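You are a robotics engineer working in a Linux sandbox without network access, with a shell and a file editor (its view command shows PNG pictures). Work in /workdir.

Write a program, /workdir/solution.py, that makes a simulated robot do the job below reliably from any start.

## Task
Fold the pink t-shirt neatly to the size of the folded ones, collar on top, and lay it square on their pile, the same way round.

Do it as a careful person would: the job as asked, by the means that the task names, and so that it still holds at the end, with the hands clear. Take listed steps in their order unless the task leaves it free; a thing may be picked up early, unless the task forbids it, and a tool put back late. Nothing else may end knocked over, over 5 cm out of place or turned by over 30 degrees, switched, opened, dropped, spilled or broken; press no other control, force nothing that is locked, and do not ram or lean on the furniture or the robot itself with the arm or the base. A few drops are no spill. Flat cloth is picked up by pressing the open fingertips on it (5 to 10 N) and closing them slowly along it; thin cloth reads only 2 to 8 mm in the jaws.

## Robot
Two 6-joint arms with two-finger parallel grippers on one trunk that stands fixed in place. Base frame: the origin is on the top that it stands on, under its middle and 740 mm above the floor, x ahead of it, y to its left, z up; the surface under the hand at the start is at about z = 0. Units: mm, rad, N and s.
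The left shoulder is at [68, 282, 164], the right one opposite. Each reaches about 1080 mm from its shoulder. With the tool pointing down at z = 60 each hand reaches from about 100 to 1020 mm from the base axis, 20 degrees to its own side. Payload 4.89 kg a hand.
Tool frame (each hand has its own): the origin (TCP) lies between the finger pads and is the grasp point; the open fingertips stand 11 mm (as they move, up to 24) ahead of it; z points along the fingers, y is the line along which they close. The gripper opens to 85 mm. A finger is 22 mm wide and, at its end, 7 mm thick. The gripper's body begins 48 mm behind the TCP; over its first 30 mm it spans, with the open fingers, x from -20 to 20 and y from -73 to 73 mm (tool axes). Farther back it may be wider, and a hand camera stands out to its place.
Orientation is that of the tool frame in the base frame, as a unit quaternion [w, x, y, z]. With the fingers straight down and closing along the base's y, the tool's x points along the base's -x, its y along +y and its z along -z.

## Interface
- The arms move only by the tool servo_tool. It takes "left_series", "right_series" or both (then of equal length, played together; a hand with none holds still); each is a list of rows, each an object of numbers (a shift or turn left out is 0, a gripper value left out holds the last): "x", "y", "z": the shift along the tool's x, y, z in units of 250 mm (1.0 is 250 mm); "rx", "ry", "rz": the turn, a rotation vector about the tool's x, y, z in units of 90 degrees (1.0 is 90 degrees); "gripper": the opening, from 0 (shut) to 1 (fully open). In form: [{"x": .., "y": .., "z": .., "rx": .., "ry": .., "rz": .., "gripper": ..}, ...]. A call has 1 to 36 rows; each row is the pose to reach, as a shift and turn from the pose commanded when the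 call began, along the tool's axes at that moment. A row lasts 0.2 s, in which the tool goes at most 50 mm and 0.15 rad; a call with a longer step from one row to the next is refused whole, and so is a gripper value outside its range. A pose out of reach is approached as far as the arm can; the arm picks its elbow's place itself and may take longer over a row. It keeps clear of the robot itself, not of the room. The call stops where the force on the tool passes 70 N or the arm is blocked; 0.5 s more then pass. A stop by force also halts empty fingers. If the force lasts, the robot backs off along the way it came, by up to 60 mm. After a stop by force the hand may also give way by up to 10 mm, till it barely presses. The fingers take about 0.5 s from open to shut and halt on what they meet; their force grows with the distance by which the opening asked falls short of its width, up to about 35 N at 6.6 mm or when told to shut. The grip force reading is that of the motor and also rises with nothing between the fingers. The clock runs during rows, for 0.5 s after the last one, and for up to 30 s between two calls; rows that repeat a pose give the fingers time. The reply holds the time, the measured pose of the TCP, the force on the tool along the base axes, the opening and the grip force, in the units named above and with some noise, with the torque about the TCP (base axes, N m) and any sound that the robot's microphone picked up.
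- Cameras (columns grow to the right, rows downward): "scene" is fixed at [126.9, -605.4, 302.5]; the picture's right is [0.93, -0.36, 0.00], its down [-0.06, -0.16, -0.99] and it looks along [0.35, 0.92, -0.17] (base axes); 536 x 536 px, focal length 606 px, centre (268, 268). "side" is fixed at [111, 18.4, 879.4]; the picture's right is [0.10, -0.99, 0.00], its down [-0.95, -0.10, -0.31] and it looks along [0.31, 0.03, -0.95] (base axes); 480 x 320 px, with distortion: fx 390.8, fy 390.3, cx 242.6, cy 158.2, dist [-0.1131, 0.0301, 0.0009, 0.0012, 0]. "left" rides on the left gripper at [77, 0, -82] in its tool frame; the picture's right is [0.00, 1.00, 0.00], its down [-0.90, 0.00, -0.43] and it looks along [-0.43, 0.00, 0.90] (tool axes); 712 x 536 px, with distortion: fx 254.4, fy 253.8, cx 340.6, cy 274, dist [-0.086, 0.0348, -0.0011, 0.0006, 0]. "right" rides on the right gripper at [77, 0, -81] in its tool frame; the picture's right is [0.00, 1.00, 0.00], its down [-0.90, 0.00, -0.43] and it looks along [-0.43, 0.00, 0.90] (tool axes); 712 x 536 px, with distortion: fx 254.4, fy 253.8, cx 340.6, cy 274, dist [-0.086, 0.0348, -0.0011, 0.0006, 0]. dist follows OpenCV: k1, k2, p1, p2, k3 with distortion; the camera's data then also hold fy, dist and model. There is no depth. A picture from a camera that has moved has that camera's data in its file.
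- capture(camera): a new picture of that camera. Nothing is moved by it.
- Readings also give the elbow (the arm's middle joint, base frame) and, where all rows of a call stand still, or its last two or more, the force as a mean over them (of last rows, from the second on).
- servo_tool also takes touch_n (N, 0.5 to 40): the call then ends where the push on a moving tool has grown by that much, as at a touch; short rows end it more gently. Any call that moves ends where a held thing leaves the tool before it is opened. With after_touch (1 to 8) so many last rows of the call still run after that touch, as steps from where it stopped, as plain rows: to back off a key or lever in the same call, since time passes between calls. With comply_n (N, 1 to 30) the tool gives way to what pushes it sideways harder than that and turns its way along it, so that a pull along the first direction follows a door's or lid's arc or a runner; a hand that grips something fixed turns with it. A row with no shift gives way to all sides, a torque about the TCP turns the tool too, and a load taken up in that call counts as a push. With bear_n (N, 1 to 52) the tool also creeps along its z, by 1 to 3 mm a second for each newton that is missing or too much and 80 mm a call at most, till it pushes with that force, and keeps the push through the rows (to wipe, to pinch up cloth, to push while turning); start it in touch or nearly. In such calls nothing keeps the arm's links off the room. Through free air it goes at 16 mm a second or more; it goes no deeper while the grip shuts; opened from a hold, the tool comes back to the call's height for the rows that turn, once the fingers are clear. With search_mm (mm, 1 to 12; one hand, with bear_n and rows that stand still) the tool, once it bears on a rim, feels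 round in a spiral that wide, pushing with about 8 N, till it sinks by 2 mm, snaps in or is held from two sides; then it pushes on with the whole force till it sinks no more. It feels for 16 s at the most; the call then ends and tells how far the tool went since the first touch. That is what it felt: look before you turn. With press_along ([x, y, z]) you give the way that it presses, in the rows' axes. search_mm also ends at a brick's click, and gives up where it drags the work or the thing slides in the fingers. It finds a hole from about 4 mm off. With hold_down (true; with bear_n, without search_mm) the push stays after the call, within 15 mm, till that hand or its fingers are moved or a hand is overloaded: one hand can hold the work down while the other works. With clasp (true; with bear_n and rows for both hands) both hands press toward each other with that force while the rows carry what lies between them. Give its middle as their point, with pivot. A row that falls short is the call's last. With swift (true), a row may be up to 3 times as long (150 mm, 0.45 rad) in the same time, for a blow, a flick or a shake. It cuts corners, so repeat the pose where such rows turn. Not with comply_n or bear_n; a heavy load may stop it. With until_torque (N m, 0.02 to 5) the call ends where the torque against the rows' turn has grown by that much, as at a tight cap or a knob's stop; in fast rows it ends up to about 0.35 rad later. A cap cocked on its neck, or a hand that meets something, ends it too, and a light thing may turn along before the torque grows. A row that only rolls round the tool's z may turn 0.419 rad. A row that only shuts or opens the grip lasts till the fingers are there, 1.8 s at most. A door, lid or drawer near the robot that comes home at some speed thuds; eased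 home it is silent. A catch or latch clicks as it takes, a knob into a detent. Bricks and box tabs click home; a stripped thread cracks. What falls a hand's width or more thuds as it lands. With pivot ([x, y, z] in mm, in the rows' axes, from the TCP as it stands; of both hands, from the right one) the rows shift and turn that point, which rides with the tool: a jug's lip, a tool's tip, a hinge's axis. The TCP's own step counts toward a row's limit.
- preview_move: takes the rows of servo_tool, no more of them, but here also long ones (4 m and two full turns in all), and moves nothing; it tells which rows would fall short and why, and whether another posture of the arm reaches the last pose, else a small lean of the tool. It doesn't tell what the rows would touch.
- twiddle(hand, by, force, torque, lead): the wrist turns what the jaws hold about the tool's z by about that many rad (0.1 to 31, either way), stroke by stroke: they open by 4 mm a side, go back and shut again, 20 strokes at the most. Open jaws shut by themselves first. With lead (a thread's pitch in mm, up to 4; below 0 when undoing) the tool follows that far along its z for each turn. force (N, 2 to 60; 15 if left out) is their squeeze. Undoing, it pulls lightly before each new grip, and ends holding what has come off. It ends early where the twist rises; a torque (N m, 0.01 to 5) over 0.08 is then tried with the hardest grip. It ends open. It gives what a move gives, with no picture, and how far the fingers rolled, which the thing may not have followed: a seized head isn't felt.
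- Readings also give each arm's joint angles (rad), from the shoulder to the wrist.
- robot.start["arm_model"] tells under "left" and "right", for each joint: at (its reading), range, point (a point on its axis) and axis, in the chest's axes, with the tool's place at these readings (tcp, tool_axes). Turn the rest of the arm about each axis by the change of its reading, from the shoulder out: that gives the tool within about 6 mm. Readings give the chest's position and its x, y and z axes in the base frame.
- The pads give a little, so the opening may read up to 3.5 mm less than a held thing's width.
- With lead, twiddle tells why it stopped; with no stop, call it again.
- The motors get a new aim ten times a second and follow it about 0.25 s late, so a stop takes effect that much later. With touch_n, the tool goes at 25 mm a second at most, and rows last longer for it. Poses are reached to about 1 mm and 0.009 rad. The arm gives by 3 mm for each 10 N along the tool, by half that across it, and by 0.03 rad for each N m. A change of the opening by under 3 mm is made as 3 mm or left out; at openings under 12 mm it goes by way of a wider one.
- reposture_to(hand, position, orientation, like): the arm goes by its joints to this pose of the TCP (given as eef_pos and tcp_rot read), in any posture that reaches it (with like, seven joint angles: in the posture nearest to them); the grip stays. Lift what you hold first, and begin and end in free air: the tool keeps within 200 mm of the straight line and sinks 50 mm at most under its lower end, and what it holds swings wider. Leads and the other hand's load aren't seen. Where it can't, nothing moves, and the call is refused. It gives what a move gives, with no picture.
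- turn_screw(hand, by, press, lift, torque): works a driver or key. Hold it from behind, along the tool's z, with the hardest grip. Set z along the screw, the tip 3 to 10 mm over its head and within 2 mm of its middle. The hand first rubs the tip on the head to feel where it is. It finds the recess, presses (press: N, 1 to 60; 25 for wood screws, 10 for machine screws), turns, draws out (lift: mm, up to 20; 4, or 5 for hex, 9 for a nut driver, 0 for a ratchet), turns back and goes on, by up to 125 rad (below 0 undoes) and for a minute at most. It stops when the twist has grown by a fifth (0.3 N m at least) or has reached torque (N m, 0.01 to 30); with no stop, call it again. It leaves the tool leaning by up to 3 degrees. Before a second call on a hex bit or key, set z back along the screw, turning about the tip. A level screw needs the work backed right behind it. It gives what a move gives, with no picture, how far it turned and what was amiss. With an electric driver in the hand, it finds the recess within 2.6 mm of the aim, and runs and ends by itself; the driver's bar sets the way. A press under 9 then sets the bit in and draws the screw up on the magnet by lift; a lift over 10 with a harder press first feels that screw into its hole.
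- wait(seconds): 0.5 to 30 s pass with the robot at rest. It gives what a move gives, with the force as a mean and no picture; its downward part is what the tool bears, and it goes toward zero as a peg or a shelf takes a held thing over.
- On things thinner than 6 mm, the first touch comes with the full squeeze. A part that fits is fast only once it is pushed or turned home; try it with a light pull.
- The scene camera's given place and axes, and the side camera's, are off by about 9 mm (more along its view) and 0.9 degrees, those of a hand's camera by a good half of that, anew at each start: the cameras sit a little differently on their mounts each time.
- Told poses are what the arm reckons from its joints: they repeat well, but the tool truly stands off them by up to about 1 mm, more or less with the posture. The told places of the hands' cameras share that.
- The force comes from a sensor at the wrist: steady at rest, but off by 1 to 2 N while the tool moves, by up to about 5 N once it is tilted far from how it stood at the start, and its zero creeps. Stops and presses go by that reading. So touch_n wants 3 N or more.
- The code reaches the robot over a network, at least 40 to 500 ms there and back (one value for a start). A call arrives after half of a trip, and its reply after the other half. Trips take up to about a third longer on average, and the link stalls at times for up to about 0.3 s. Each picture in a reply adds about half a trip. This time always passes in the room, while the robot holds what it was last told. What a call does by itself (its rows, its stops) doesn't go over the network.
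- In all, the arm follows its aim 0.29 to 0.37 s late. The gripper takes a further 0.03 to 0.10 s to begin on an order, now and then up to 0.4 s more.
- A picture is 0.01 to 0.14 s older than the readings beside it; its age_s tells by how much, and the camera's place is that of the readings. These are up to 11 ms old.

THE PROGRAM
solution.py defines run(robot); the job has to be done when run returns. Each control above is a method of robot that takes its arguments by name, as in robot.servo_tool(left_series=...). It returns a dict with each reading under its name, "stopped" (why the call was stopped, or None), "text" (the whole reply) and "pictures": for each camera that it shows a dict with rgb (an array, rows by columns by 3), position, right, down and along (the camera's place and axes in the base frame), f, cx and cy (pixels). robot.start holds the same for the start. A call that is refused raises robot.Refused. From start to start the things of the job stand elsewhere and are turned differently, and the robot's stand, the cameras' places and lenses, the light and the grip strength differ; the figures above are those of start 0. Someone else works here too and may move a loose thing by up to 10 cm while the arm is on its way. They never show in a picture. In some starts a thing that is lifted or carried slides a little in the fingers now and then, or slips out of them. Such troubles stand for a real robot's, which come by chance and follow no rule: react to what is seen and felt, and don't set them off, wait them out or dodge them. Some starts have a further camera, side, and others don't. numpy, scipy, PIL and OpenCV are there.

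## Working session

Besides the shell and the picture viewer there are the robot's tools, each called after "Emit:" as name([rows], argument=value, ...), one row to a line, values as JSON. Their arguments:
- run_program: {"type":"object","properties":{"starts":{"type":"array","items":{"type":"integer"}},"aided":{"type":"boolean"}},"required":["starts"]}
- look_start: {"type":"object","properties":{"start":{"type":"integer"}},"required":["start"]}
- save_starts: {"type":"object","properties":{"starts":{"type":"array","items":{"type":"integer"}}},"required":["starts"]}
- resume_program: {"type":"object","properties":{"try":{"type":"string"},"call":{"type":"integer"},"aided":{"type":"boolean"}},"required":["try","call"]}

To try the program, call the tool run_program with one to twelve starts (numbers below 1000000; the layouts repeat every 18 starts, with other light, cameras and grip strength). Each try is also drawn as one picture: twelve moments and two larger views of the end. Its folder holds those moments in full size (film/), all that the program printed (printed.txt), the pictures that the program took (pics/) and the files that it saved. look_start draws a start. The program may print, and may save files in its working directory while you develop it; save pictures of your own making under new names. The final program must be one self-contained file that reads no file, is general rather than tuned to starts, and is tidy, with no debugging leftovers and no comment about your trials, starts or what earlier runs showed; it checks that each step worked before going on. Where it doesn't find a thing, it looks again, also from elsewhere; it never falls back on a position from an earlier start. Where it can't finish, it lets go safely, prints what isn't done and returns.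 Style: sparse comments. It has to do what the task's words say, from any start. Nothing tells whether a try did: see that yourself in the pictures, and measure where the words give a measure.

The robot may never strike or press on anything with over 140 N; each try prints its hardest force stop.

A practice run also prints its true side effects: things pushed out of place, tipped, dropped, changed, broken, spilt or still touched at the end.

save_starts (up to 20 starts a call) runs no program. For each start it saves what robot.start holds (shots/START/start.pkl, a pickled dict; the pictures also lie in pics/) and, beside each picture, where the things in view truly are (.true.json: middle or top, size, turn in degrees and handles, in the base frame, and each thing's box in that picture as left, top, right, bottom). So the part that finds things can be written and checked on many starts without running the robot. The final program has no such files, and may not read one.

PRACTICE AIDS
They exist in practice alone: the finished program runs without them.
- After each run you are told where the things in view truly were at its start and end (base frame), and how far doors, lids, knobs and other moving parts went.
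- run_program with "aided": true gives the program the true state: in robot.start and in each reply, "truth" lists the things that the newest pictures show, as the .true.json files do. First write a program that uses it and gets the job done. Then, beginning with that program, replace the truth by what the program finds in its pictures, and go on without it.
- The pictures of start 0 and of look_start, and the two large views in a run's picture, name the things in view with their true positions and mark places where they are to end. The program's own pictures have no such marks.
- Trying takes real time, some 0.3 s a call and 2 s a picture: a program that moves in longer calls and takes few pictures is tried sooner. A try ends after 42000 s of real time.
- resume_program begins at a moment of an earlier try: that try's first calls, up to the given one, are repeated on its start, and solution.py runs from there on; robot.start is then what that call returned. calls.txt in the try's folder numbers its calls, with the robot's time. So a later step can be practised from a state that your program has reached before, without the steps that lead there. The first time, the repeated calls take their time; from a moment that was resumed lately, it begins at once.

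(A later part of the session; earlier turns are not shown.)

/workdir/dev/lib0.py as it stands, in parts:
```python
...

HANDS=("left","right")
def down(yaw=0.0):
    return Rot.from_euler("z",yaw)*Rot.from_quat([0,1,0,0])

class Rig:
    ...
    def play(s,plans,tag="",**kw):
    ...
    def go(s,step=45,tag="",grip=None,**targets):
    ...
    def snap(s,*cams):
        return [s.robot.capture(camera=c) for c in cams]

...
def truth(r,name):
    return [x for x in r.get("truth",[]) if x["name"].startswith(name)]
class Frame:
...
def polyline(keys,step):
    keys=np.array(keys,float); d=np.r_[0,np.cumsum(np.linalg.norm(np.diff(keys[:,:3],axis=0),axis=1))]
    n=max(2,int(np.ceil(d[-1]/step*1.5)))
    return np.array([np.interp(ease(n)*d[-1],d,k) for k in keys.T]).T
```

Emit:
run_program(starts=[1,7,11,12,13,9])

```text
start 1: the program ran to its end; ended at 14 s after 18 calls; force stops 0; side effects: none; picture: runs/005_start1/film.png
truly, at the start (base frame, mm): pink t-shirt middle [388.0, 73.0, 2.0], its own corners (two of the hem, then the upper outer ends) [[144.0, 142.0, 2.0], [249.0, -140.0, 3.0], [563.0, -108.0, 3.0], [403.0, 323.0, 3.0]], the middle of its top edge [557.0, 135.0, 2.0], 100% lying open; folded t-shirt middle [266.0, -321.0, 30.0], turned -106.0 degrees; folded t-shirt middle [267.0, -330.0, 10.0], turned -108.0 degrees
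truly, at the end (base frame, mm): pink t-shirt middle [388.0, 73.0, 2.0], its own corners (two of the hem, then the upper outer ends) [[144.0, 142.0, 2.0], [249.0, -140.0, 3.0], [563.0, -108.0, 3.0], [403.0, 323.0, 3.0]], the middle of its top edge [557.0, 135.0, 2.0], 100% lying open; folded t-shirt middle [266.0, -321.0, 30.0], turned -106.0 degrees; folded t-shirt middle [267.0, -330.0, 10.0], turned -108.0 degrees
ear posture reaches the last pose from here)"}
z280 tilt0 {'stopped': None, 'text': "right hand would fall short: row 19, 20, 21, 22, 23, 24, 25, 26, 27, 28, 29, 30 (row 19: the arm would meet the robot's body; short by 6.0 mm and 0.0 rad; no clear posture reaches the last pose from here; it does with the tool turned by [-0.524, 0.0, 0.0] rad about the base axes)", 'right hand would fall short': "row 19, 20, 21, 22, 23, 24, 25, 26, 27, 28, 29, 30 (row 19: the arm would meet the robot's body; short by 6.0 mm and 0.0 rad; no clear posture reaches the last pose from here; it does with the tool turned by [-0.524, 0.0, 0.0] rad about the base axes)"}
z280 tilt0.4 {'stopped': None, 'text': "right hand would fall short: row 29, 30 (row 29: the arm would meet the robot's body; short by 10.0 mm and 0.0 rad; another posture of the arm reaches the last pose)", 'right hand would fall short': "row 29, 30 (row 29: the arm would meet the robot's body; short by 10.0 mm and 0.0 rad; another posture of the arm reaches the last pose)"}
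z280 tilt0.8 {'stopped': None, 'text': 'every row is in reach', 'every row is in reach': ''}
left y-250 {'stopped': None, 'text': 'left hand would fall short: row 14, 15, 16, 17, 18, 19, 20, 21, 22, 23, 24, 25, 26, 27, 28, 29, 30 (row 14: the arm would meet the other arm; short by 9.0 mm and 0.0 rad; no clear posture reaches the last pose from here)', 'left hand would fall short': 'row 14, 15, 16, 17, 18, 19, 20, 21, 22, 23, 24, 25, 26, 27, 28, 29, 30 (row 14: the arm would meet the other arm; short by 9.0 mm and 0.0 rad; no clear posture reaches the last pose from here)'}
left y-330 {'stopped': None, 'text': 'left hand would fall short: row 12, 13, 14, 15, 16, 17, 18, 19, 20, 21, 22, 23, 24, 25, 26, 27, 28, 29, 30 (row 12: the arm would meet the other arm; short by 4.0 mm and 0.0 rad; no clear posture reaches the last pose from here)', 'left hand would fall short': 'row 12, 13, 14, 15, 16, 17, 18, 19, 20, 21, 22, 23, 24, 25, 26, 27, 28, 29, 30 (row 12: the arm would meet the other arm; short by 4.0 mm and 0.0 rad; no clear posture reaches the last pose from here)'}
gap {'stopped': None, 'text': 'left hand would fall short: row 26, 27, 28, 29, 30 (row 26: the arm would meet the other arm; short by 7.0 mm and 0.0 rad; another posture of the arm reaches the last pose)', 'left hand would fall short': 'row 26, 27, 28, 29, 30 (row 26: the arm would meet the other arm; short by 7.0 mm and 0.0 rad; another posture of the arm reaches the last pose)'}

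start 7: the program ran to its end; ended at 8 s after 18 calls; force stops 0; side effects: none; picture: runs/005_start7/film.png
truly, at the start (base frame, mm): pink t-shirt middle [421.0, 142.0, 2.0], its own corners (two of the hem, then the upper outer ends) [[257.0, 337.0, 2.0], [186.0, 44.0, 3.0], [464.0, -106.0, 3.0], [573.0, 342.0, 3.0]], the middle of its top edge [596.0, 99.0, 2.0], 100% lying open
truly, at the end (base frame, mm): pink t-shirt middle [421.0, 142.0, 2.0], its own corners (two of the hem, then the upper outer ends) [[257.0, 337.0, 2.0], [186.0, 44.0, 3.0], [464.0, -106.0, 3.0], [573.0, 342.0, 3.0]], the middle of its top edge [596.0, 99.0, 2.0], 100% lying open; folded t-shirt middle [251.0, -269.0, 30.0], turned -95.0 degrees; folded t-shirt middle [255.0, -277.0, 10.0], turned -97.0 degrees
 no clear posture reaches the last pose from here)"}
z280 tilt0 {'stopped': None, 'text': "right hand would fall short: row 19, 20, 21, 22, 23, 24, 25, 26, 27, 28, 29, 30 (row 19: the arm would meet the robot's body; short by 6.0 mm and 0.0 rad; no clear posture reaches the last pose from here; it does with the tool turned by [-0.524, 0.0, 0.0] rad about the base axes)", 'right hand would fall short': "row 19, 20, 21, 22, 23, 24, 25, 26, 27, 28, 29, 30 (row 19: the arm would meet the robot's body; short by 6.0 mm and 0.0 rad; no clear posture reaches the last pose from here; it does with the tool turned by [-0.524, 0.0, 0.0] rad about the base axes)"}
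z280 tilt0.4 {'stopped': None, 'text': "right hand would fall short: row 29, 30 (row 29: the arm would meet the robot's body; short by 10.0 mm and 0.0 rad; another posture of the arm reaches the last pose)", 'right hand would fall short': "row 29, 30 (row 29: the arm would meet the robot's body; short by 10.0 mm and 0.0 rad; another posture of the arm reaches the last pose)"}
z280 tilt0.8 {'stopped': None, 'text': 'every row is in reach', 'every row is in reach': ''}
left y-250 {'stopped': None, 'text': 'left hand would fall short: row 14, 15, 16, 17, 18, 19, 20, 21, 22, 23, 24, 25, 26, 27, 28, 29, 30 (row 14: the arm would meet the other arm; short by 8.0 mm and 0.0 rad; no clear posture reaches the last pose from here)', 'left hand would fall short': 'row 14, 15, 16, 17, 18, 19, 20, 21, 22, 23, 24, 25, 26, 27, 28, 29, 30 (row 14: the arm would meet the other arm; short by 8.0 mm and 0.0 rad; no clear posture reaches the last pose from here)'}
left y-330 {'stopped': None, 'text': 'left hand would fall short: row 13, 14, 15, 16, 17, 18, 19, 20, 21, 22, 23, 24, 25, 26, 27, 28, 29, 30 (row 13: the arm would meet the other arm; short by 13.0 mm and 0.0 rad; no clear posture reaches the last pose from here)', 'left hand would fall short': 'row 13, 14, 15, 16, 17, 18, 19, 20, 21, 22, 23, 24, 25, 26, 27, 28, 29, 30 (row 13: the arm would meet the other arm; short by 13.0 mm and 0.0 rad; no clear posture reaches the last pose from here)'}
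gap {'stopped': None, 'text': 'left hand would fall short: row 26, 27, 28, 29, 30 (row 26: the arm would meet the other arm; short by 7.0 mm and 0.0 rad; another posture of the arm reaches the last pose)', 'left hand would fall short': 'row 26, 27, 28, 29, 30 (row 26: the arm would meet the other arm; short by 7.0 mm and 0.0 rad; another posture of the arm reaches the last pose)'}

start 11: the program ran to its end; ended at 9 s after 18 calls; force stops 0; side effects: none; picture: runs/005_start11/film.png
truly, at the start (base frame, mm): pink t-shirt middle [449.0, 14.0, 2.0], its own corners (two of the hem, then the upper outer ends) [[251.0, 174.0, 2.0], [237.0, -127.0, 2.0], [539.0, -221.0, 3.0], [560.0, 239.0, 3.0]], the middle of its top edge [629.0, 6.0, 2.0], 100% lying open
truly, at the end (base frame, mm): pink t-shirt middle [449.0, 14.0, 2.0], its own corners (two of the hem, then the upper outer ends) [[251.0, 174.0, 2.0], [237.0, -127.0, 2.0], [539.0, -221.0, 3.0], [560.0, 239.0, 3.0]], the middle of its top edge [629.0, 6.0, 2.0], 100% lying open; folded t-shirt middle [282.0, -391.0, 30.0], turned -55.0 degrees; folded t-shirt middle [289.0, -396.0, 10.0], turned -58.0 degrees
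 no clear posture reaches the last pose from here)"}
z280 tilt0 {'stopped': None, 'text': "right hand would fall short: row 19, 20, 21, 22, 23, 24, 25, 26, 27, 28, 29, 30 (row 19: the arm would meet the robot's body; short by 6.0 mm and 0.0 rad; no clear posture reaches the last pose from here; it does with the tool turned by [-0.524, 0.0, 0.0] rad about the base axes)", 'right hand would fall short': "row 19, 20, 21, 22, 23, 24, 25, 26, 27, 28, 29, 30 (row 19: the arm would meet the robot's body; short by 6.0 mm and 0.0 rad; no clear posture reaches the last pose from here; it does with the tool turned by [-0.524, 0.0, 0.0] rad about the base axes)"}
z280 tilt0.4 {'stopped': None, 'text': "right hand would fall short: row 29, 30 (row 29: the arm would meet the robot's body; short by 10.0 mm and 0.0 rad; another posture of the arm reaches the last pose)", 'right hand would fall short': "row 29, 30 (row 29: the arm would meet the robot's body; short by 10.0 mm and 0.0 rad; another posture of the arm reaches the last pose)"}
z280 tilt0.8 {'stopped': None, 'text': 'every row is in reach', 'every row is in reach': ''}
left y-250 {'stopped': None, 'text': 'left hand would fall short: row 14, 15, 16, 17, 18, 19, 20, 21, 22, 23, 24, 25, 26, 27, 28, 29, 30 (row 14: the arm would meet the other arm; short by 8.0 mm and 0.0 rad; no clear posture reaches the last pose from here)', 'left hand would fall short': 'row 14, 15, 16, 17, 18, 19, 20, 21, 22, 23, 24, 25, 26, 27, 28, 29, 30 (row 14: the arm would meet the other arm; short by 8.0 mm and 0.0 rad; no clear posture reaches the last pose from here)'}
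left y-330 {'stopped': None, 'text': 'left hand would fall short: row 13, 14, 15, 16, 17, 18, 19, 20, 21, 22, 23, 24, 25, 26, 27, 28, 29, 30 (row 13: the arm would meet the other arm; short by 12.0 mm and 0.0 rad; no clear posture reaches the last pose from here)', 'left hand would fall short': 'row 13, 14, 15, 16, 17, 18, 19, 20, 21, 22, 23, 24, 25, 26, 27, 28, 29, 30 (row 13: the arm would meet the other arm; short by 12.0 mm and 0.0 rad; no clear posture reaches the last pose from here)'}
gap {'stopped': None, 'text': 'left hand would fall short: row 26, 27, 28, 29, 30 (row 26: the arm would meet the other arm; short by 7.0 mm and 0.0 rad; another posture of the arm reaches the last pose)', 'left hand would fall short': 'row 26, 27, 28, 29, 30 (row 26: the arm would meet the other arm; short by 7.0 mm and 0.0 rad; another posture of the arm reaches the last pose)'}

start 12: the program ran to its end; ended at 8 s after 18 calls; force stops 0; side effects: none; picture: runs/005_start12/film.png
truly, at the start (base frame, mm): pink t-shirt middle [413.0, 62.0, 2.0], its own corners (two of the hem, then the upper outer ends) [[175.0, 151.0, 2.0], [258.0, -139.0, 3.0], [574.0, -131.0, 3.0], [447.0, 311.0, 3.0]], the middle of its top edge [587.0, 112.0, 2.0], 100% lying open
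truly, at the end (base frame, mm): pink t-shirt middle [413.0, 62.0, 2.0], its own corners (two of the hem, then the upper outer ends) [[175.0, 151.0, 2.0], [258.0, -139.0, 3.0], [574.0, -131.0, 3.0], [447.0, 311.0, 3.0]], the middle of its top edge [587.0, 112.0, 2.0], 100% lying open; folded t-shirt middle [267.0, -283.0, 30.0], turned -97.0 degrees; folded t-shirt middle [271.0, -291.0, 10.0], turned -99.0 degrees
 no clear posture reaches the last pose from here)"}
z280 tilt0 {'stopped': None, 'text': "right hand would fall short: row 19, 20, 21, 22, 23, 24, 25, 26, 27, 28, 29, 30 (row 19: the arm would meet the robot's body; short by 6.0 mm and 0.0 rad; no clear posture reaches the last pose from here; it does with the tool turned by [-0.524, 0.0, 0.0] rad about the base axes)", 'right hand would fall short': "row 19, 20, 21, 22, 23, 24, 25, 26, 27, 28, 29, 30 (row 19: the arm would meet the robot's body; short by 6.0 mm and 0.0 rad; no clear posture reaches the last pose from here; it does with the tool turned by [-0.524, 0.0, 0.0] rad about the base axes)"}
z280 tilt0.4 {'stopped': None, 'text': "right hand would fall short: row 29, 30 (row 29: the arm would meet the robot's body; short by 10.0 mm and 0.0 rad; another posture of the arm reaches the last pose)", 'right hand would fall short': "row 29, 30 (row 29: the arm would meet the robot's body; short by 10.0 mm and 0.0 rad; another posture of the arm reaches the last pose)"}
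z280 tilt0.8 {'stopped': None, 'text': 'every row is in reach', 'every row is in reach': ''}
left y-250 {'stopped': None, 'text': 'left hand would fall short: row 14, 15, 16, 17, 18, 19, 20, 21, 22, 23, 24, 25, 26, 27, 28, 29, 30 (row 14: the arm would meet the other arm; short by 8.0 mm and 0.0 rad; no clear posture reaches the last pose from here)', 'left hand would fall short': 'row 14, 15, 16, 17, 18, 19, 20, 21, 22, 23, 24, 25, 26, 27, 28, 29, 30 (row 14: the arm would meet the other arm; short by 8.0 mm and 0.0 rad; no clear posture reaches the last pose from here)'}
left y-330 {'stopped': None, 'text': 'left hand would fall short: row 13, 14, 15, 16, 17, 18, 19, 20, 21, 22, 23, 24, 25, 26, 27, 28, 29, 30 (row 13: the arm would meet the other arm; short by 13.0 mm and 0.0 rad; no clear posture reaches the last pose from here)', 'left hand would fall short': 'row 13, 14, 15, 16, 17, 18, 19, 20, 21, 22, 23, 24, 25, 26, 27, 28, 29, 30 (row 13: the arm would meet the other arm; short by 13.0 mm and 0.0 rad; no clear posture reaches the last pose from here)'}
gap {'stopped': None, 'text': 'left hand would fall short: row 26, 27, 28, 29, 30 (row 26: the arm would meet the other arm; short by 7.0 mm and 0.0 rad; another posture of the arm reaches the last pose)', 'left hand would fall short': 'row 26, 27, 28, 29, 30 (row 26: the arm would meet the other arm; short by 7.0 mm and 0.0 rad; another posture of the arm reaches the last pose)'}

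start 13: the program ran to its end; ended at 10 s after 18 calls; force stops 0; side effects: none; picture: runs/005_start13/film.png
truly, at the start (base frame, mm): pink t-shirt middle [315.0, 98.0, 2.0], its own corners (two of the hem, then the upper outer ends) [[162.0, 300.0, 2.0], [77.0, 11.0, 2.0], [347.0, -152.0, 3.0], [477.0, 290.0, 3.0]], the middle of its top edge [488.0, 47.0, 2.0], 100% lying open
truly, at the end (base frame, mm): pink t-shirt middle [315.0, 98.0, 2.0], its own corners (two of the hem, then the upper outer ends) [[162.0, 300.0, 2.0], [77.0, 11.0, 2.0], [347.0, -152.0, 3.0], [477.0, 290.0, 3.0]], the middle of its top edge [488.0, 47.0, 2.0], 100% lying open; folded t-shirt middle [258.0, -242.0, 30.0], turned -112.0 degrees; folded t-shirt middle [258.0, -251.0, 10.0], turned -114.0 degrees
 no clear posture reaches the last pose from here)"}
z280 tilt0 {'stopped': None, 'text': "right hand would fall short: row 19, 20, 21, 22, 23, 24, 25, 26, 27, 28, 29, 30 (row 19: the arm would meet the robot's body; short by 6.0 mm and 0.0 rad; no clear posture reaches the last pose from here; it does with the tool turned by [-0.524, 0.0, 0.0] rad about the base axes)", 'right hand would fall short': "row 19, 20, 21, 22, 23, 24, 25, 26, 27, 28, 29, 30 (row 19: the arm would meet the robot's body; short by 6.0 mm and 0.0 rad; no clear posture reaches the last pose from here; it does with the tool turned by [-0.524, 0.0, 0.0] rad about the base axes)"}
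z280 tilt0.4 {'stopped': None, 'text': "right hand would fall short: row 29, 30 (row 29: the arm would meet the robot's body; short by 10.0 mm and 0.0 rad; another posture of the arm reaches the last pose)", 'right hand would fall short': "row 29, 30 (row 29: the arm would meet the robot's body; short by 10.0 mm and 0.0 rad; another posture of the arm reaches the last pose)"}
z280 tilt0.8 {'stopped': None, 'text': 'every row is in reach', 'every row is in reach': ''}
left y-250 {'stopped': None, 'text': 'left hand would fall short: row 14, 15, 16, 17, 18, 19, 20, 21, 22, 23, 24, 25, 26, 27, 28, 29, 30 (row 14: the arm would meet the other arm; short by 9.0 mm and 0.0 rad; no clear posture reaches the last pose from here)', 'left hand would fall short': 'row 14, 15, 16, 17, 18, 19, 20, 21, 22, 23, 24, 25, 26, 27, 28, 29, 30 (row 14: the arm would meet the other arm; short by 9.0 mm and 0.0 rad; no clear posture reaches the last pose from here)'}
left y-330 {'stopped': None, 'text': 'left hand would fall short: row 13, 14, 15, 16, 17, 18, 19, 20, 21, 22, 23, 24, 25, 26, 27, 28, 29, 30 (row 13: the arm would meet the other arm; short by 13.0 mm and 0.0 rad; no clear posture reaches the last pose from here)', 'left hand would fall short': 'row 13, 14, 15, 16, 17, 18, 19, 20, 21, 22, 23, 24, 25, 26, 27, 28, 29, 30 (row 13: the arm would meet the other arm; short by 13.0 mm and 0.0 rad; no clear posture reaches the last pose from here)'}
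gap {'stopped': None, 'text': 'left hand would fall short: row 26, 27, 28, 29, 30 (row 26: the arm would meet the other arm; short by 7.0 mm and 0.0 rad; another posture of the arm reaches the last pose)', 'left hand would fall short': 'row 26, 27, 28, 29, 30 (row 26: the arm would meet the other arm; short by 7.0 mm and 0.0 rad; another posture of the arm reaches the last pose)'}

start 9: the program ran to its end; ended at 7 s after 18 calls; force stops 0; side effects: none; picture: runs/005_start9/film.png
truly, at the start (base frame, mm): pink t-shirt middle [278.0, 34.0, 2.0], its own corners (two of the hem, then the upper outer ends) [[52.0, 150.0, 2.0], [99.0, -147.0, 2.0], [414.0, -178.0, 3.0], [341.0, 277.0, 3.0]], the middle of its top edge [456.0, 62.0, 2.0], 100% lying open; folded t-shirt middle [365.0, -399.0, 30.0], turned -120.0 degrees; folded t-shirt middle [361.0, -405.0, 10.0], turned -123.0 degrees
truly, at the end (base frame, mm): pink t-shirt middle [278.0, 34.0, 2.0], its own corners (two of the hem, then the upper outer ends) [[52.0, 150.0, 2.0], [99.0, -147.0, 2.0], [414.0, -178.0, 3.0], [341.0, 277.0, 3.0]], the middle of its top edge [456.0, 62.0, 2.0], 100% lying open; folded t-shirt middle [365.0, -399.0, 30.0], turned -120.0 degrees; folded t-shirt middle [361.0, -405.0, 10.0], turned -123.0 degrees
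 no clear posture reaches the last pose from here)"}
z280 tilt0 {'stopped': None, 'text': "right hand would fall short: row 19, 20, 21, 22, 23, 24, 25, 26, 27, 28, 29, 30 (row 19: the arm would meet the robot's body; short by 6.0 mm and 0.0 rad; no clear posture reaches the last pose from here; it does with the tool turned by [-0.524, 0.0, 0.0] rad about the base axes)", 'right hand would fall short': "row 19, 20, 21, 22, 23, 24, 25, 26, 27, 28, 29, 30 (row 19: the arm would meet the robot's body; short by 6.0 mm and 0.0 rad; no clear posture reaches the last pose from here; it does with the tool turned by [-0.524, 0.0, 0.0] rad about the base axes)"}
z280 tilt0.4 {'stopped': None, 'text': "right hand would fall short: row 29, 30 (row 29: the arm would meet the robot's body; short by 10.0 mm and 0.0 rad; another posture of the arm reaches the last pose)", 'right hand would fall short': "row 29, 30 (row 29: the arm would meet the robot's body; short by 10.0 mm and 0.0 rad; another posture of the arm reaches the last pose)"}
z280 tilt0.8 {'stopped': None, 'text': 'every row is in reach', 'every row is in reach': ''}
left y-250 {'stopped': None, 'text': 'left hand would fall short: row 14, 15, 16, 17, 18, 19, 20, 21, 22, 23, 24, 25, 26, 27, 28, 29, 30 (row 14: the arm would meet the other arm; short by 6.0 mm and 0.0 rad; no clear posture reaches the last pose from here)', 'left hand would fall short': 'row 14, 15, 16, 17, 18, 19, 20, 21, 22, 23, 24, 25, 26, 27, 28, 29, 30 (row 14: the arm would meet the other arm; short by 6.0 mm and 0.0 rad; no clear posture reaches the last pose from here)'}
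left y-330 {'stopped': None, 'text': 'left hand would fall short: row 13, 14, 15, 16, 17, 18, 19, 20, 21, 22, 23, 24, 25, 26, 27, 28, 29, 30 (row 13: the arm would meet the other arm; short by 11.0 mm and 0.0 rad; no clear posture reaches the last pose from here)', 'left hand would fall short': 'row 13, 14, 15, 16, 17, 18, 19, 20, 21, 22, 23, 24, 25, 26, 27, 28, 29, 30 (row 13: the arm would meet the other arm; short by 11.0 mm and 0.0 rad; no clear posture reaches the last pose from here)'}
gap {'stopped': None, 'text': 'left hand would fall short: row 26, 27, 28, 29, 30 (row 26: the arm would meet the other arm; short by 7.0 mm and 0.0 rad; another posture of the arm reaches the last pose)', 'left hand would fall short': 'row 26, 27, 28, 29, 30 (row 26: the arm would meet the other arm; short by 7.0 mm and 0.0 rad; another posture of the arm reaches the last pose)'}
```

```bash
cd /workdir; cat runs/005_start1/printed.txt
```

```text
look t 2.5 real 5 stop None ('left', [419.3, 150.2, 330.3], [0.7, 0.2, -0.1], 85.1, 0.1) ('right', [419.7, -300.0, 329.9], [-0.5, -0.4, -0.2], 85.1, 0.1) []
look t 5.9 real 4 stop None ('left', [329.6, 100.3, 400.4], [1.5, -1.0, 0.8], 85.1, 0.1) ('right', [419.8, -399.9, 330.6], [0.8, 0.3, 0.5], 85.1, 0.1) []
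look t 9.2 real 4 stop None ('left', [419.7, 150.4, 330.1], [-0.2, -0.2, -0.1], 85.1, 0.1) ('right', [420.1, -299.9, 330.5], [-0.3, -0.3, -0.2], 85.1, 0.1) []
z80 tilt-0.5 {'stopped': None, 'text': "right hand would fall short: row 1, 2, 3, 4, 5, 6, 7, 8, 9, 10, 11, 12, 13, 14, 15, 16, 17, 18, 19, 20, 21, 22, 23, 24, 25, 26, 27, 28, 29, 30 (row 1: the arm would meet the robot's body; short by 7.0 mm and 0.035 rad; no clear posture reaches the last pose from here)", 'right hand would fall short': "row 1, 2, 3, 4, 5, 6, 7, 8, 9, 10, 11, 12, 13, 14, 15, 16, 17, 18, 19, 20, 21, 22, 23, 24, 25, 26, 27, 28, 29, 30 (row 1: the arm would meet the robot's body; short by 7.0 mm and 0.035 rad; no clear posture reaches the last pose from here)"}
z80 tilt0 {'stopped': None, 'text': "right hand would fall short: row 18, 19, 20, 21, 22, 23, 24, 25, 26, 27, 28, 29, 30 (row 18: the arm would meet the robot's body; short by 8.0 mm and 0.0 rad; no clear posture reaches the last pose from here)", 'right hand would fall short': "row 18, 19, 20, 21, 22, 23, 24, 25, 26, 27, 28, 29, 30 (row 18: the arm would meet the robot's body; short by 8.0 mm and 0.0 rad; no clear posture reaches the last pose from here)"}
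z80 tilt0.4 {'stopped': None, 'text': "right hand would fall short: row 24, 25, 26, 27, 28, 29, 30 (row 24: the arm would meet the robot's body; short by 10.0 mm and 0.0 rad; no clear posture reaches the last pose from here)", 'right hand would fall short': "row 24, 25, 26, 27, 28, 29, 30 (row 24: the arm would meet the robot's body; short by 10.0 mm and 0.0 rad; no clear posture reaches the last pose from here)"}
z80 tilt0.8 {'stopped': None, 'text': "right hand would fall short: row 26, 27, 28, 29, 30 (row 26: the arm would meet the robot's body; short by 10.0 mm and 0.0 rad; no clear posture reaches the last pose from here)", 'right hand would fall short': "row 26, 27, 28, 29, 30 (row 26: the arm would meet the robot's body; short by 10.0 mm and 0.0 rad; no clear posture reaches the last pose from here)"}
z280 tilt-0.5 {'stopped': None, 'text': "right hand would fall short: row 7, 8, 9, 10, 11, 12, 13, 14, 15, 16, 17, 18, 19, 20, 21, 22, 23, 24, 25, 26, 27, 28, 29, 30 (row 7: the arm would meet the robot's body; short by 4.0 mm and 0.0 rad; no clear posture reaches the last pose from here)", 'right hand would fall short': "row 7, 8, 9, 10, 11, 12, 13, 14, 15, 16, 17, 18, 19, 20, 21, 22, 23, 24, 25, 26, 27, 28, 29, 30 (row 7: the arm would meet the robot's body; short by 4.0 mm and 0.0 rad; no clear posture reaches the last pose from here)"}
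z280 tilt0 {'stopped': None, 'text': "right hand would fall short: row 19, 20, 21, 22, 23, 24, 25, 26, 27, 28, 29, 30 (row 19: the arm would meet the robot's body; short by 6.0 mm and 0.0 rad; no clear posture reaches the last pose from here; it does with the tool turned by [-0.524, 0.0, 0.0] rad about the base axes)", 'right hand would fall short': "row 19, 20, 21, 22, 23, 24, 25, 26, 27, 28, 29, 30 (row 19: the arm would meet the robot's body; short by 6.0 mm and 0.0 rad; no clear posture reaches the last pose from here; it does with the tool turned by [-0.524, 0.0, 0.0] rad about the base axes)"}
z280 tilt0.4 {'stopped': None, 'text': "right hand would fall short: row 29, 30 (row 29: the arm would meet the robot's body; short by 10.0 mm and 0.0 rad; another posture of the arm reaches the last pose)", 'right hand would fall short': "row 29, 30 (row 29: the arm would meet the robot's body; short by 10.0 mm and 0.0 rad; another posture of the arm reaches the last pose)"}
z280 tilt0.8 {'stopped': None, 'text': 'every row is in reach', 'every row is in reach': ''}
left y-250 {'stopped': None, 'text': 'left hand would fall short: row 14, 15, 16, 17, 18, 19, 20, 21, 22, 23, 24, 25, 26, 27, 28, 29, 30 (row 14: the arm would meet the other arm; short by 9.0 mm and 0.0 rad; no clear posture reaches the last pose from here)', 'left hand would fall short': 'row 14, 15, 16, 17, 18, 19, 20, 21, 22, 23, 24, 25, 26, 27, 28, 29, 30 (row 14: the arm would meet the other arm; short by 9.0 mm and 0.0 rad; no clear posture reaches the last pose from here)'}
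left y-330 {'stopped': None, 'text': 'left hand would fall short: row 12, 13, 14, 15, 16, 17, 18, 19, 20, 21, 22, 23, 24, 25, 26, 27, 28, 29, 30 (row 12: the arm would meet the other arm; short by 4.0 mm and 0.0 rad; no clear posture reaches the last pose from here)', 'left hand would fall short': 'row 12, 13, 14, 15, 16, 17, 18, 19, 20, 21, 22, 23, 24, 25, 26, 27, 28, 29, 30 (row 12: the arm would meet the other arm; short by 4.0 mm and 0.0 rad; no clear posture reaches the last pose from here)'}
gap {'stopped': None, 'text': 'left hand would fall short: row 26, 27, 28, 29, 30 (row 26: the arm would meet the other arm; short by 7.0 mm and 0.0 rad; another posture of the arm reaches the last pose)', 'left hand would fall short': 'row 26, 27, 28, 29, 30 (row 26: the arm would meet the other arm; short by 7.0 mm and 0.0 rad; another posture of the arm reaches the last pose)'}
```

```bash
cd /workdir; python3 - <<'EOF'
s=open('dev/lib0.py').read()
s=s.replace('HANDS=("left","right")','''HANDS=("left","right")
def print(*a):
    with open("log.txt","a") as f: f.write(" ".join(str(x) for x in a)+"\\n")''')
open('dev/lib0.py','w').write(s)
EOF
cat > dev/e4.py <<'EOF'
def run(robot):
    g=Rig(robot)
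    t=truth(robot.start,"pink")[0]
    key=round(t["centre"][0]),round(t["centre"][1])
    var={(366,58):dict(h=175,tilt=.6,mode=2,v=72,op2=40,t2=0),      #2
         (387,77):dict(h=185,tilt=.6,mode=2,v=50,op2=40,t2=0),      #6
         (375,35):dict(h=195,tilt=.6,mode=2,v=72,op2=55,t2=-.3),      #10
         (378,42):dict(h=180,tilt=.8,mode=1,v=0,op2=40,t2=-.5),     #0
         (347,38):dict(h=185,tilt=.4,mode=1,v=0,op2=60,t2=-.4),     #15
         (421,97):dict(h=180,tilt=.6,mode=3,v=72,op2=40,t2=-.3),      #8
         }[key]
    print(var)
    pile=max(truth(robot.start,"folded"),key=lambda x:x["centre"][2])
    c=np.array(t["own_corners"])[:,:2]; hem=(c[0]+c[1])/2; U=np.array(t["neck"][:2])-hem
    F=Frame(hem,np.arctan2(U[1],U[0])); op=36
    def pinch(op,hands=HANDS):
        g.play({h:[(*g.cmd[h],op)]*4 for h in hands},tag="bear",bear_n=7)
        gr=list(np.linspace(op,8,7)[1:])+[0,0]
        g.play({h:[(g.cmd[h][0]+[0,0,.2*(k+1)],g.cmd[h][1],x) for k,x in enumerate(gr)] for h in hands},tag="pinch",bear_n=7)
    def both(path,half,yaws,tiltaxis,tag):
        plans={h:[] for h in yaws}
        for x,y,z,a,tl in path:
            f=Frame((x,y),a)
            for h in yaws:
                sg=1 if h=="left" else -1
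                R=Rot.from_euler("z",a)*Rot.from_rotvec(np.array(tiltaxis)*tl)*down(yaws[h])
                tip=f(sg*half[0],sg*half[1],z)
                plans[h].append((tip-R.apply([0,0,24]),R,0))
        return g.play(plans,tag)
    def release(op=20,hands=HANDS):
        plans={}
        for h in hands:
            p,R=g.cmd[h]; back=-R.apply([0,0,1])
            plans[h]=[(p+back*d,R,op) for d in (.5,1,2,4,12,30,60,90)]
        g.play(plans,"release")
    g.go(left=(F(345,-89,100),down(F.a)),right=(F(25,-89,100),down(F.a)),grip=op,tag="in")
    g.go(left=(F(345,-89,30),down(F.a)),right=(F(25,-89,30),down(F.a)),step=35,tag="above")
    pinch(op)
    S=Frame((190,60),0.0)
    yaws=dict(left=0,right=0); half=(161,0); ax=(1,0,0)
    tl=var["tilt"]; j=op/2; h=var["h"]
    top=S(185,-70,325); rev=S(185,-40+h,h)
    both(polyline([[*F(185,-89,4),F.a,0],[*F(185,-82,40),F.a,0],[*F(185,-20,200),F.a,0],[*top,S.a,0]],45),half,yaws,ax,"lift")
    both(polyline([[*top,0,0],[*S(185,-55,295),0,0],[*rev,0,0]],40),half,yaws,ax,"S1")
    g.snap("right")
    both(polyline([[*rev,0,0],[*(rev-[0,40,0]),0,0],[*S(185,-90+j,16),0,tl]],35),half,yaws,ax,"S2")
    release()
    g.go(left=(S(300,200,300),down(-.5)),right=(S(110,0,330),down(0)),tag="look")
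    r=g.snap("right","scene")
    t=truth(r[0],"pink")[0]; print(t)
    ys=[c[1] for c in t["corners"] if c[0]<300]
    S=Frame((190,np.mean(ys)),0.0)
    op=var["op2"]; j=op/2; v=var["v"]; tl=var["t2"]
    yaws=dict(left=-np.pi/2,right=np.pi/2)
    if var["mode"]==1:
        yaws=dict(right=np.pi/2)
        g.go(left=(S(300,250,300),down(0)),right=(S(190,0,130),down(np.pi/2)),grip=op,tag="in2")
        g.go(right=(S(190,0,34),down(np.pi/2)),step=35,tag="above2")
    else:
        g.go(left=(S(190,v,130),down(-np.pi/2)),right=(S(190,-v,130),down(np.pi/2)),grip=op,tag="in2")
        g.go(left=(S(190,v,34),down(-np.pi/2)),right=(S(190,-v,34),down(np.pi/2)),step=35,tag="above2")
    pinch(op,list(yaws))
    Pf=Frame(pile["centre"],np.radians(pile["yaw"]+90)); ax=(0,-1,0); half=(0,v)
    off=110 if var["mode"]==3 else 0
    top=Pf(115+off*.5,0,235)
    both(polyline([[*S(190,0,8),0,0],[*S(200,0,50),0,0],[*S(290,0,240),0,0]],40),half,yaws,ax,"lift2")
    g.snap("scene","right")
    both(polyline([[*S(290,0,240),0,0],[*top,Pf.a,0]],45),half,yaws,ax,"carry")
    if off:
        both(polyline([[*top,Pf.a,0],[*Pf(165,0,170),Pf.a,0],[*Pf(off-100+j,0,58),Pf.a,0]],35),half,yaws,ax,"lay")
        release(hands=list(yaws))
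        g.go(left=(np.array([400,150,300]),down(0)),right=(Pf(30,0,260),down(Pf.a+1.5)),tag="look",grip=op)
        g.snap("right")
        g.go(right=(Pf(off-100+30,0,80),down(Pf.a+np.pi/2)),tag="above3")
        pinch(op,["right"]); yaws=dict(right=np.pi/2); half=(0,0)
        both(polyline([[*Pf(off-70,0,48),Pf.a,0],[*Pf(off-80,0,65),Pf.a,0],[*Pf(-60,0,65),Pf.a,tl],[*Pf(-70,0,55),Pf.a,tl]],25),half,yaws,ax,"drag")
    else:
        both(polyline([[*top,Pf.a,0],[*Pf(100,0,205),Pf.a,0],[*Pf(-100+j*.7,0,58),Pf.a,tl]],35),half,yaws,ax,"lay")
    g.snap("right")
    release(hands=list(yaws))
    g.go(left=(np.array([400,150,300]),down(0)),right=(Pf(50,0,260),down(Pf.a)),tag="look")
    r=g.snap("right","scene")
    print(truth(r[0],"pink"))
EOF
cat dev/lib0.py dev/e4.py > solution.py
```

```text
(no output)
```

Emit:
run_program(starts=[2,6,10,0,15,8], aided=true)

```text
start 2: the program ran to its end; ended at 61 s after 26 calls; force stops 0; side effects: none; picture: runs/006_start2/film.png
truly, at the start (base frame, mm): pink t-shirt middle [366.0, 58.0, 2.0], its own corners (two of the hem, then the upper outer ends) [[140.0, 176.0, 2.0], [186.0, -122.0, 2.0], [500.0, -154.0, 3.0], [431.0, 300.0, 3.0]], the middle of its top edge [544.0, 85.0, 2.0], 100% lying open; folded t-shirt middle [402.0, -329.0, 30.0], turned -96.0 degrees; folded t-shirt middle [406.0, -337.0, 10.0], turned -99.0 degrees
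truly, at the end (base frame, mm): pink t-shirt middle [390.0, -321.0, 52.0], its own corners (two of the hem, then the upper outer ends) [[486.0, -250.0, 43.0], [469.0, -392.0, 49.0], [433.0, -317.0, 52.0], [448.0, -313.0, 46.0]], the middle of its top edge [488.0, -335.0, 42.0], 32% lying open; folded t-shirt middle [402.0, -329.0, 30.0], turned -96.0 degrees; folded t-shirt middle [406.0, -337.0, 10.0], turned -99.0 degrees

start 6: the program ran to its end; ended at 59 s after 26 calls; force stops 0; side effects: none; picture: runs/006_start6/film.png
truly, at the start (base frame, mm): pink t-shirt middle [387.0, 77.0, 2.0], its own corners (two of the hem, then the upper outer ends) [[167.0, 206.0, 2.0], [199.0, -94.0, 2.0], [511.0, -141.0, 3.0], [463.0, 317.0, 3.0]], the middle of its top edge [566.0, 96.0, 2.0], 100% lying open; folded t-shirt middle [353.0, -317.0, 30.0], turned -79.0 degrees; folded t-shirt middle [360.0, -319.0, 10.0], turned -82.0 degrees
truly, at the end (base frame, mm): pink t-shirt middle [332.0, -263.0, 37.0], its own corners (two of the hem, then the upper outer ends) [[381.0, -146.0, 2.0], [421.0, -347.0, 52.0], [380.0, -284.0, 48.0], [382.0, -201.0, 8.0]], the middle of its top edge [433.0, -257.0, 42.0], 32% lying open; folded t-shirt middle [375.0, -336.0, 30.0], turned -71.0 degrees

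start 10: the program ran to its end; ended at 51 s after 26 calls; force stops 0; side effects: none; picture: runs/006_start10/film.png
truly, at the start (base frame, mm): pink t-shirt middle [375.0, 35.0, 2.0], its own corners (two of the hem, then the upper outer ends) [[136.0, 122.0, 2.0], [222.0, -167.0, 2.0], [537.0, -157.0, 3.0], [407.0, 285.0, 3.0]], the middle of its top edge [548.0, 86.0, 2.0], 100% lying open; folded t-shirt middle [352.0, -380.0, 30.0], turned -94.0 degrees; folded t-shirt middle [357.0, -387.0, 10.0], turned -97.0 degrees
truly, at the end (base frame, mm): pink t-shirt middle [331.0, -377.0, 51.0], its own corners (two of the hem, then the upper outer ends) [[423.0, -285.0, 41.0], [415.0, -455.0, 42.0], [356.0, -378.0, 46.0], [372.0, -350.0, 52.0]], the middle of its top edge [432.0, -385.0, 42.0], 34% lying open; folded t-shirt middle [352.0, -380.0, 30.0], turned -94.0 degrees; folded t-shirt middle [357.0, -387.0, 10.0], turned -97.0 degrees

start 0: the program crashed; ended at 34 s after 17 calls; force stops 1, the hardest at 70 N; side effects: child tee is still touched; picture: runs/006_start0/film.png
truly, at the start (base frame, mm): pink t-shirt middle [378.0, 42.0, 2.0], its own corners (two of the hem, then the upper outer ends) [[150.0, 155.0, 2.0], [201.0, -141.0, 2.0], [516.0, -168.0, 3.0], [438.0, 286.0, 3.0]], the middle of its top edge [555.0, 72.0, 2.0], 100% lying open; folded t-shirt middle [280.0, -343.0, 30.0], turned -86.0 degrees; folded t-shirt middle [287.0, -348.0, 10.0], turned -88.0 degrees
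truly, at the end (base frame, mm): pink t-shirt middle [391.0, 76.0, 7.0], its own corners (two of the hem, then the upper outer ends) [[205.0, 128.0, 2.0], [197.0, 34.0, 2.0], [481.0, 108.0, 8.0], [477.0, 44.0, 2.0]], the middle of its top edge [558.0, 93.0, 2.0], 55% lying open
Traceback (most recent call last):
  File "solution.py", line 134, in run
    both(polyline([[*S(190,0,8),0,0],[*S(200,0,50),0,0],[*S(290,0,240),0,0]],40),half,yaws,ax,"lift2")
    ~~~~^^^^^^^^^^^^^^^^^^^^^^^^^^^^^^^^^^^^^^^^^^^^^^^^^^^^^^^^^^^^^^^^^^^^^^^^^^^^^^^^^^^^^^^^^^^^^^
  File "solution.py", line 97, in both
    return g.play(plans,tag)
           ~~~~~~^^^^^^^^^^^
  File "solution.py", line 34, in play
    r=s.take(s.robot.servo_tool(**{h+"_series":s.rows(h,p) for h,p in part.items()},**kw))
             ~~~~~~~~~~~~~~~~~~^^^^^^^^^^^^^^^^^^^^^^^^^^^^^^^^^^^^^^^^^^^^^^^^^^^^^^^^^^
Refused: row 1 steps farther than a row can; nothing moved

start 15: the program ran to its end; ended at 60 s after 26 calls; force stops 0; side effects: none; picture: runs/006_start15/film.png
truly, at the start (base frame, mm): pink t-shirt middle [347.0, 38.0, 2.0], its own corners (two of the hem, then the upper outer ends) [[141.0, 188.0, 2.0], [142.0, -113.0, 2.0], [448.0, -192.0, 3.0], [447.0, 268.0, 3.0]], the middle of its top edge [527.0, 39.0, 2.0], 100% lying open; folded t-shirt middle [310.0, -401.0, 30.0], turned -90.0 degrees
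truly, at the end (base frame, mm): pink t-shirt middle [319.0, -396.0, 61.0], its own corners (two of the hem, then the upper outer ends) [[353.0, -342.0, 42.0], [366.0, -442.0, 42.0], [405.0, -387.0, 42.0], [407.0, -341.0, 32.0]], the middle of its top edge [389.0, -406.0, 46.0], 26% lying open; folded t-shirt middle [310.0, -401.0, 30.0], turned -90.0 degrees; folded t-shirt middle [316.0, -407.0, 10.0], turned -92.0 degrees

start 8: the program ran to its end; ended at 71 s after 33 calls; force stops 0; side effects: none; picture: runs/006_start8/film.png
truly, at the start (base frame, mm): pink t-shirt middle [421.0, 97.0, 2.0], its own corners (two of the hem, then the upper outer ends) [[264.0, 296.0, 2.0], [184.0, 6.0, 2.0], [458.0, -152.0, 3.0], [580.0, 292.0, 3.0]], the middle of its top edge [595.0, 49.0, 2.0], 100% lying open; folded t-shirt middle [343.0, -367.0, 30.0], turned -90.0 degrees; folded t-shirt middle [349.0, -374.0, 10.0], turned -93.0 degrees
truly, at the end (base frame, mm): pink t-shirt middle [332.0, -362.0, 54.0], its own corners (two of the hem, then the upper outer ends) [[410.0, -299.0, 41.0], [408.0, -405.0, 53.0], [367.0, -369.0, 45.0], [384.0, -345.0, 46.0]], the middle of its top edge [428.0, -375.0, 65.0], 28% lying open; folded t-shirt middle [309.0, -369.0, 30.0], turned -88.0 degrees; folded t-shirt middle [347.0, -374.0, 10.0], turned -92.0 degrees
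```

```bash
cd /workdir; ls runs/006_start2 runs/006_start2/pics | grep -v json | tr '\n' ' '; cut -c1-250 runs/006_start2/log.txt
```

```text
runs/006_start2: calls.txt film film.png log.txt pics printed.txt solution.py  runs/006_start2/pics: 000_left.png 000_right.png 000_scene.png 000_side.png 010_right.png 015_right.png 016_scene.png 024_scene.png 025_right.png 029_right.png 033_right.png 034_scene.png {'h': 175, 'tilt': 0.6, 'mode': 2, 'v': 72, 'op2': 40, 't2': 0}
in t 2.8 real 6 stop None ('left', [517.5, -9.3, 99.4], [0.0, 0.0, 0.5], 36.9, 0.1) ('right', [201.2, -57.4, 99.8], [0.6, -0.2, 0.2], 36.0, 0.1) []
above t 4.1 real 9 stop None ('left', [518.1, -9.5, 30.1], [0.0, 0.2, 0.3], 36.3, 0.1) ('right', [201.5, -57.2, 30.5], [0.8, -0.6, 0.0], 36.0, 0.0) []
bear t 5.8 real 38 stop None ('left', [518.2, -9.4, 25.2], [-1.9, 1.3, 8.9], 36.9, 1.2) ('right', [201.3, -56.8, 24.9], [-1.2, -1.6, 9.9], 36.3, 0.9) []
pinch t 13.5 real 324 stop None ('left', [517.9, -9.2, 26.7], [-0.4, -1.4, 5.1], 6.5, 3.2) ('right', [201.2, -57.3, 26.7], [0.9, -0.2, 3.5], 3.7, 22.6) []
lift t 16.8 real 111 stop None ('left', [534.2, -10.3, 346.4], [-0.4, 0.0, -0.4], 3.1, 25.6) ('right', [215.1, -9.9, 347.0], [0.3, -0.6, -0.6], 3.7, 23.2) []
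S1 t 19.6 real 80 stop None ('left', [536.3, 194.8, 197.2], [-0.6, -0.2, -0.2], 3.1, 25.5) ('right', [213.9, 195.0, 197.1], [1.3, -0.4, -0.2], 3.7, 23.3) []
S2 t 23.2 real 111 stop None ('left', [535.4, -25.5, 34.1], [-1.8, 1.3, -1.5], 3.1, 25.8) ('right', [213.9, -25.5, 34.3], [-0.7, -0.4, 0.3], 3.1, 23.1) []
release t 26.0 real 50 stop None ('left', [535.2, -76.7, 107.6], [-1.4, 1.1, -1.7], 20.1, 0.2) ('right', [213.3, -76.2, 107.4], [-0.3, -0.4, -0.3], 20.5, 0.1) []
look t 28.7 real 6 stop None ('left', [489.7, 259.3, 297.9], [-0.1, 0.0, 0.2], 20.1, 0.1) ('right', [299.9, 59.9, 327.9], [0.5, -0.2, -1.2], 20.5, 0.2) []
{'name': 'pink t-shirt', 'centre': [393.0, 65.0, 7.0], 'corners': [[556.0, 156.0, 9.0], [189.0, 153.0, 5.0], [192.0, -28.0, 13.0], [557.0, -28.0, 7.0]], 'top_z': 23.0, 'own_corners': [[191.0, 107.0, 2.0], [191.0, 22.0, 1.0], [493.0, 98.0, 5.0], [487.
in2 t 32.7 real 7 stop None ('left', [379.9, 135.4, 127.2], [-0.1, 0.2, 0.1], 40.0, 0.1) ('right', [380.5, -9.6, 127.5], [0.5, 0.0, -0.1], 40.3, 0.0) []
above2 t 34.2 real 13 stop None ('left', [380.0, 135.0, 31.6], [0.3, -0.1, 1.0], 40.0, 0.0) ('right', [379.8, -9.4, 31.8], [0.7, -0.2, 0.2], 40.3, 0.1) []
bear t 35.9 real 52 stop None ('left', [380.0, 134.9, 28.5], [-0.1, -0.8, 2.3], 40.0, 0.1) ('right', [380.0, -9.5, 26.4], [-0.4, -1.2, 7.3], 40.9, 0.4) []
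pinch t 44.0 real 387 stop None ('left', [380.5, 134.6, 28.9], [-1.0, 0.4, 6.5], 8.1, 7.6) ('right', [380.3, -9.0, 28.3], [-0.5, 1.0, 6.7], 8.4, 7.6) []
lift2 t 46.8 real 111 stop None ('left', [480.2, 133.9, 261.2], [-0.5, 0.1, -0.5], 7.8, 6.1) ('right', [479.7, -10.8, 260.3], [0.4, 0.3, -0.5], 8.1, 6.2) []
carry t 51.1 real 120 stop None ('left', [522.9, -269.5, 255.2], [0.1, -0.1, -0.4], 7.8, 6.5) ('right', [508.5, -414.1, 254.5], [0.3, 0.2, -0.2], 8.1, 6.1) []
lay t 54.5 real 103 stop None ('left', [323.5, -247.6, 79.2], [0.9, -0.3, 1.3], 7.8, 6.6) ('right', [308.9, -392.7, 78.2], [1.1, 0.5, 1.1], 8.1, 6.4) []
release t 57.5 real 56 stop None ('left', [323.3, -247.7, 168.7], [-0.3, 0.2, 0.1], 20.1, 0.1) ('right', [307.8, -392.2, 168.2], [0.0, -0.1, -0.7], 20.1, 0.1) []
look t 60.8 real 6 stop None ('left', [400.2, 150.0, 297.3], [-0.1, -0.1, 0.0], 19.5, 0.0) ('right', [451.4, -335.0, 255.3], [0.0, -0.2, -0.5], 20.1, 0.0) []
[{'name': 'pink t-shirt', 'centre': [390.0, -321.0, 52.0], 'corners': [[319.0, -222.0, 61.0], [292.0, -410.0, 56.0], [463.0, -435.0, 56.0], [475.0, -222.0, 50.0]], 'top_z': 76.0, 'own_corners': [[486.0, -250.0, 43.0], [469.0, -392.0, 49.0], [433.0, -
```

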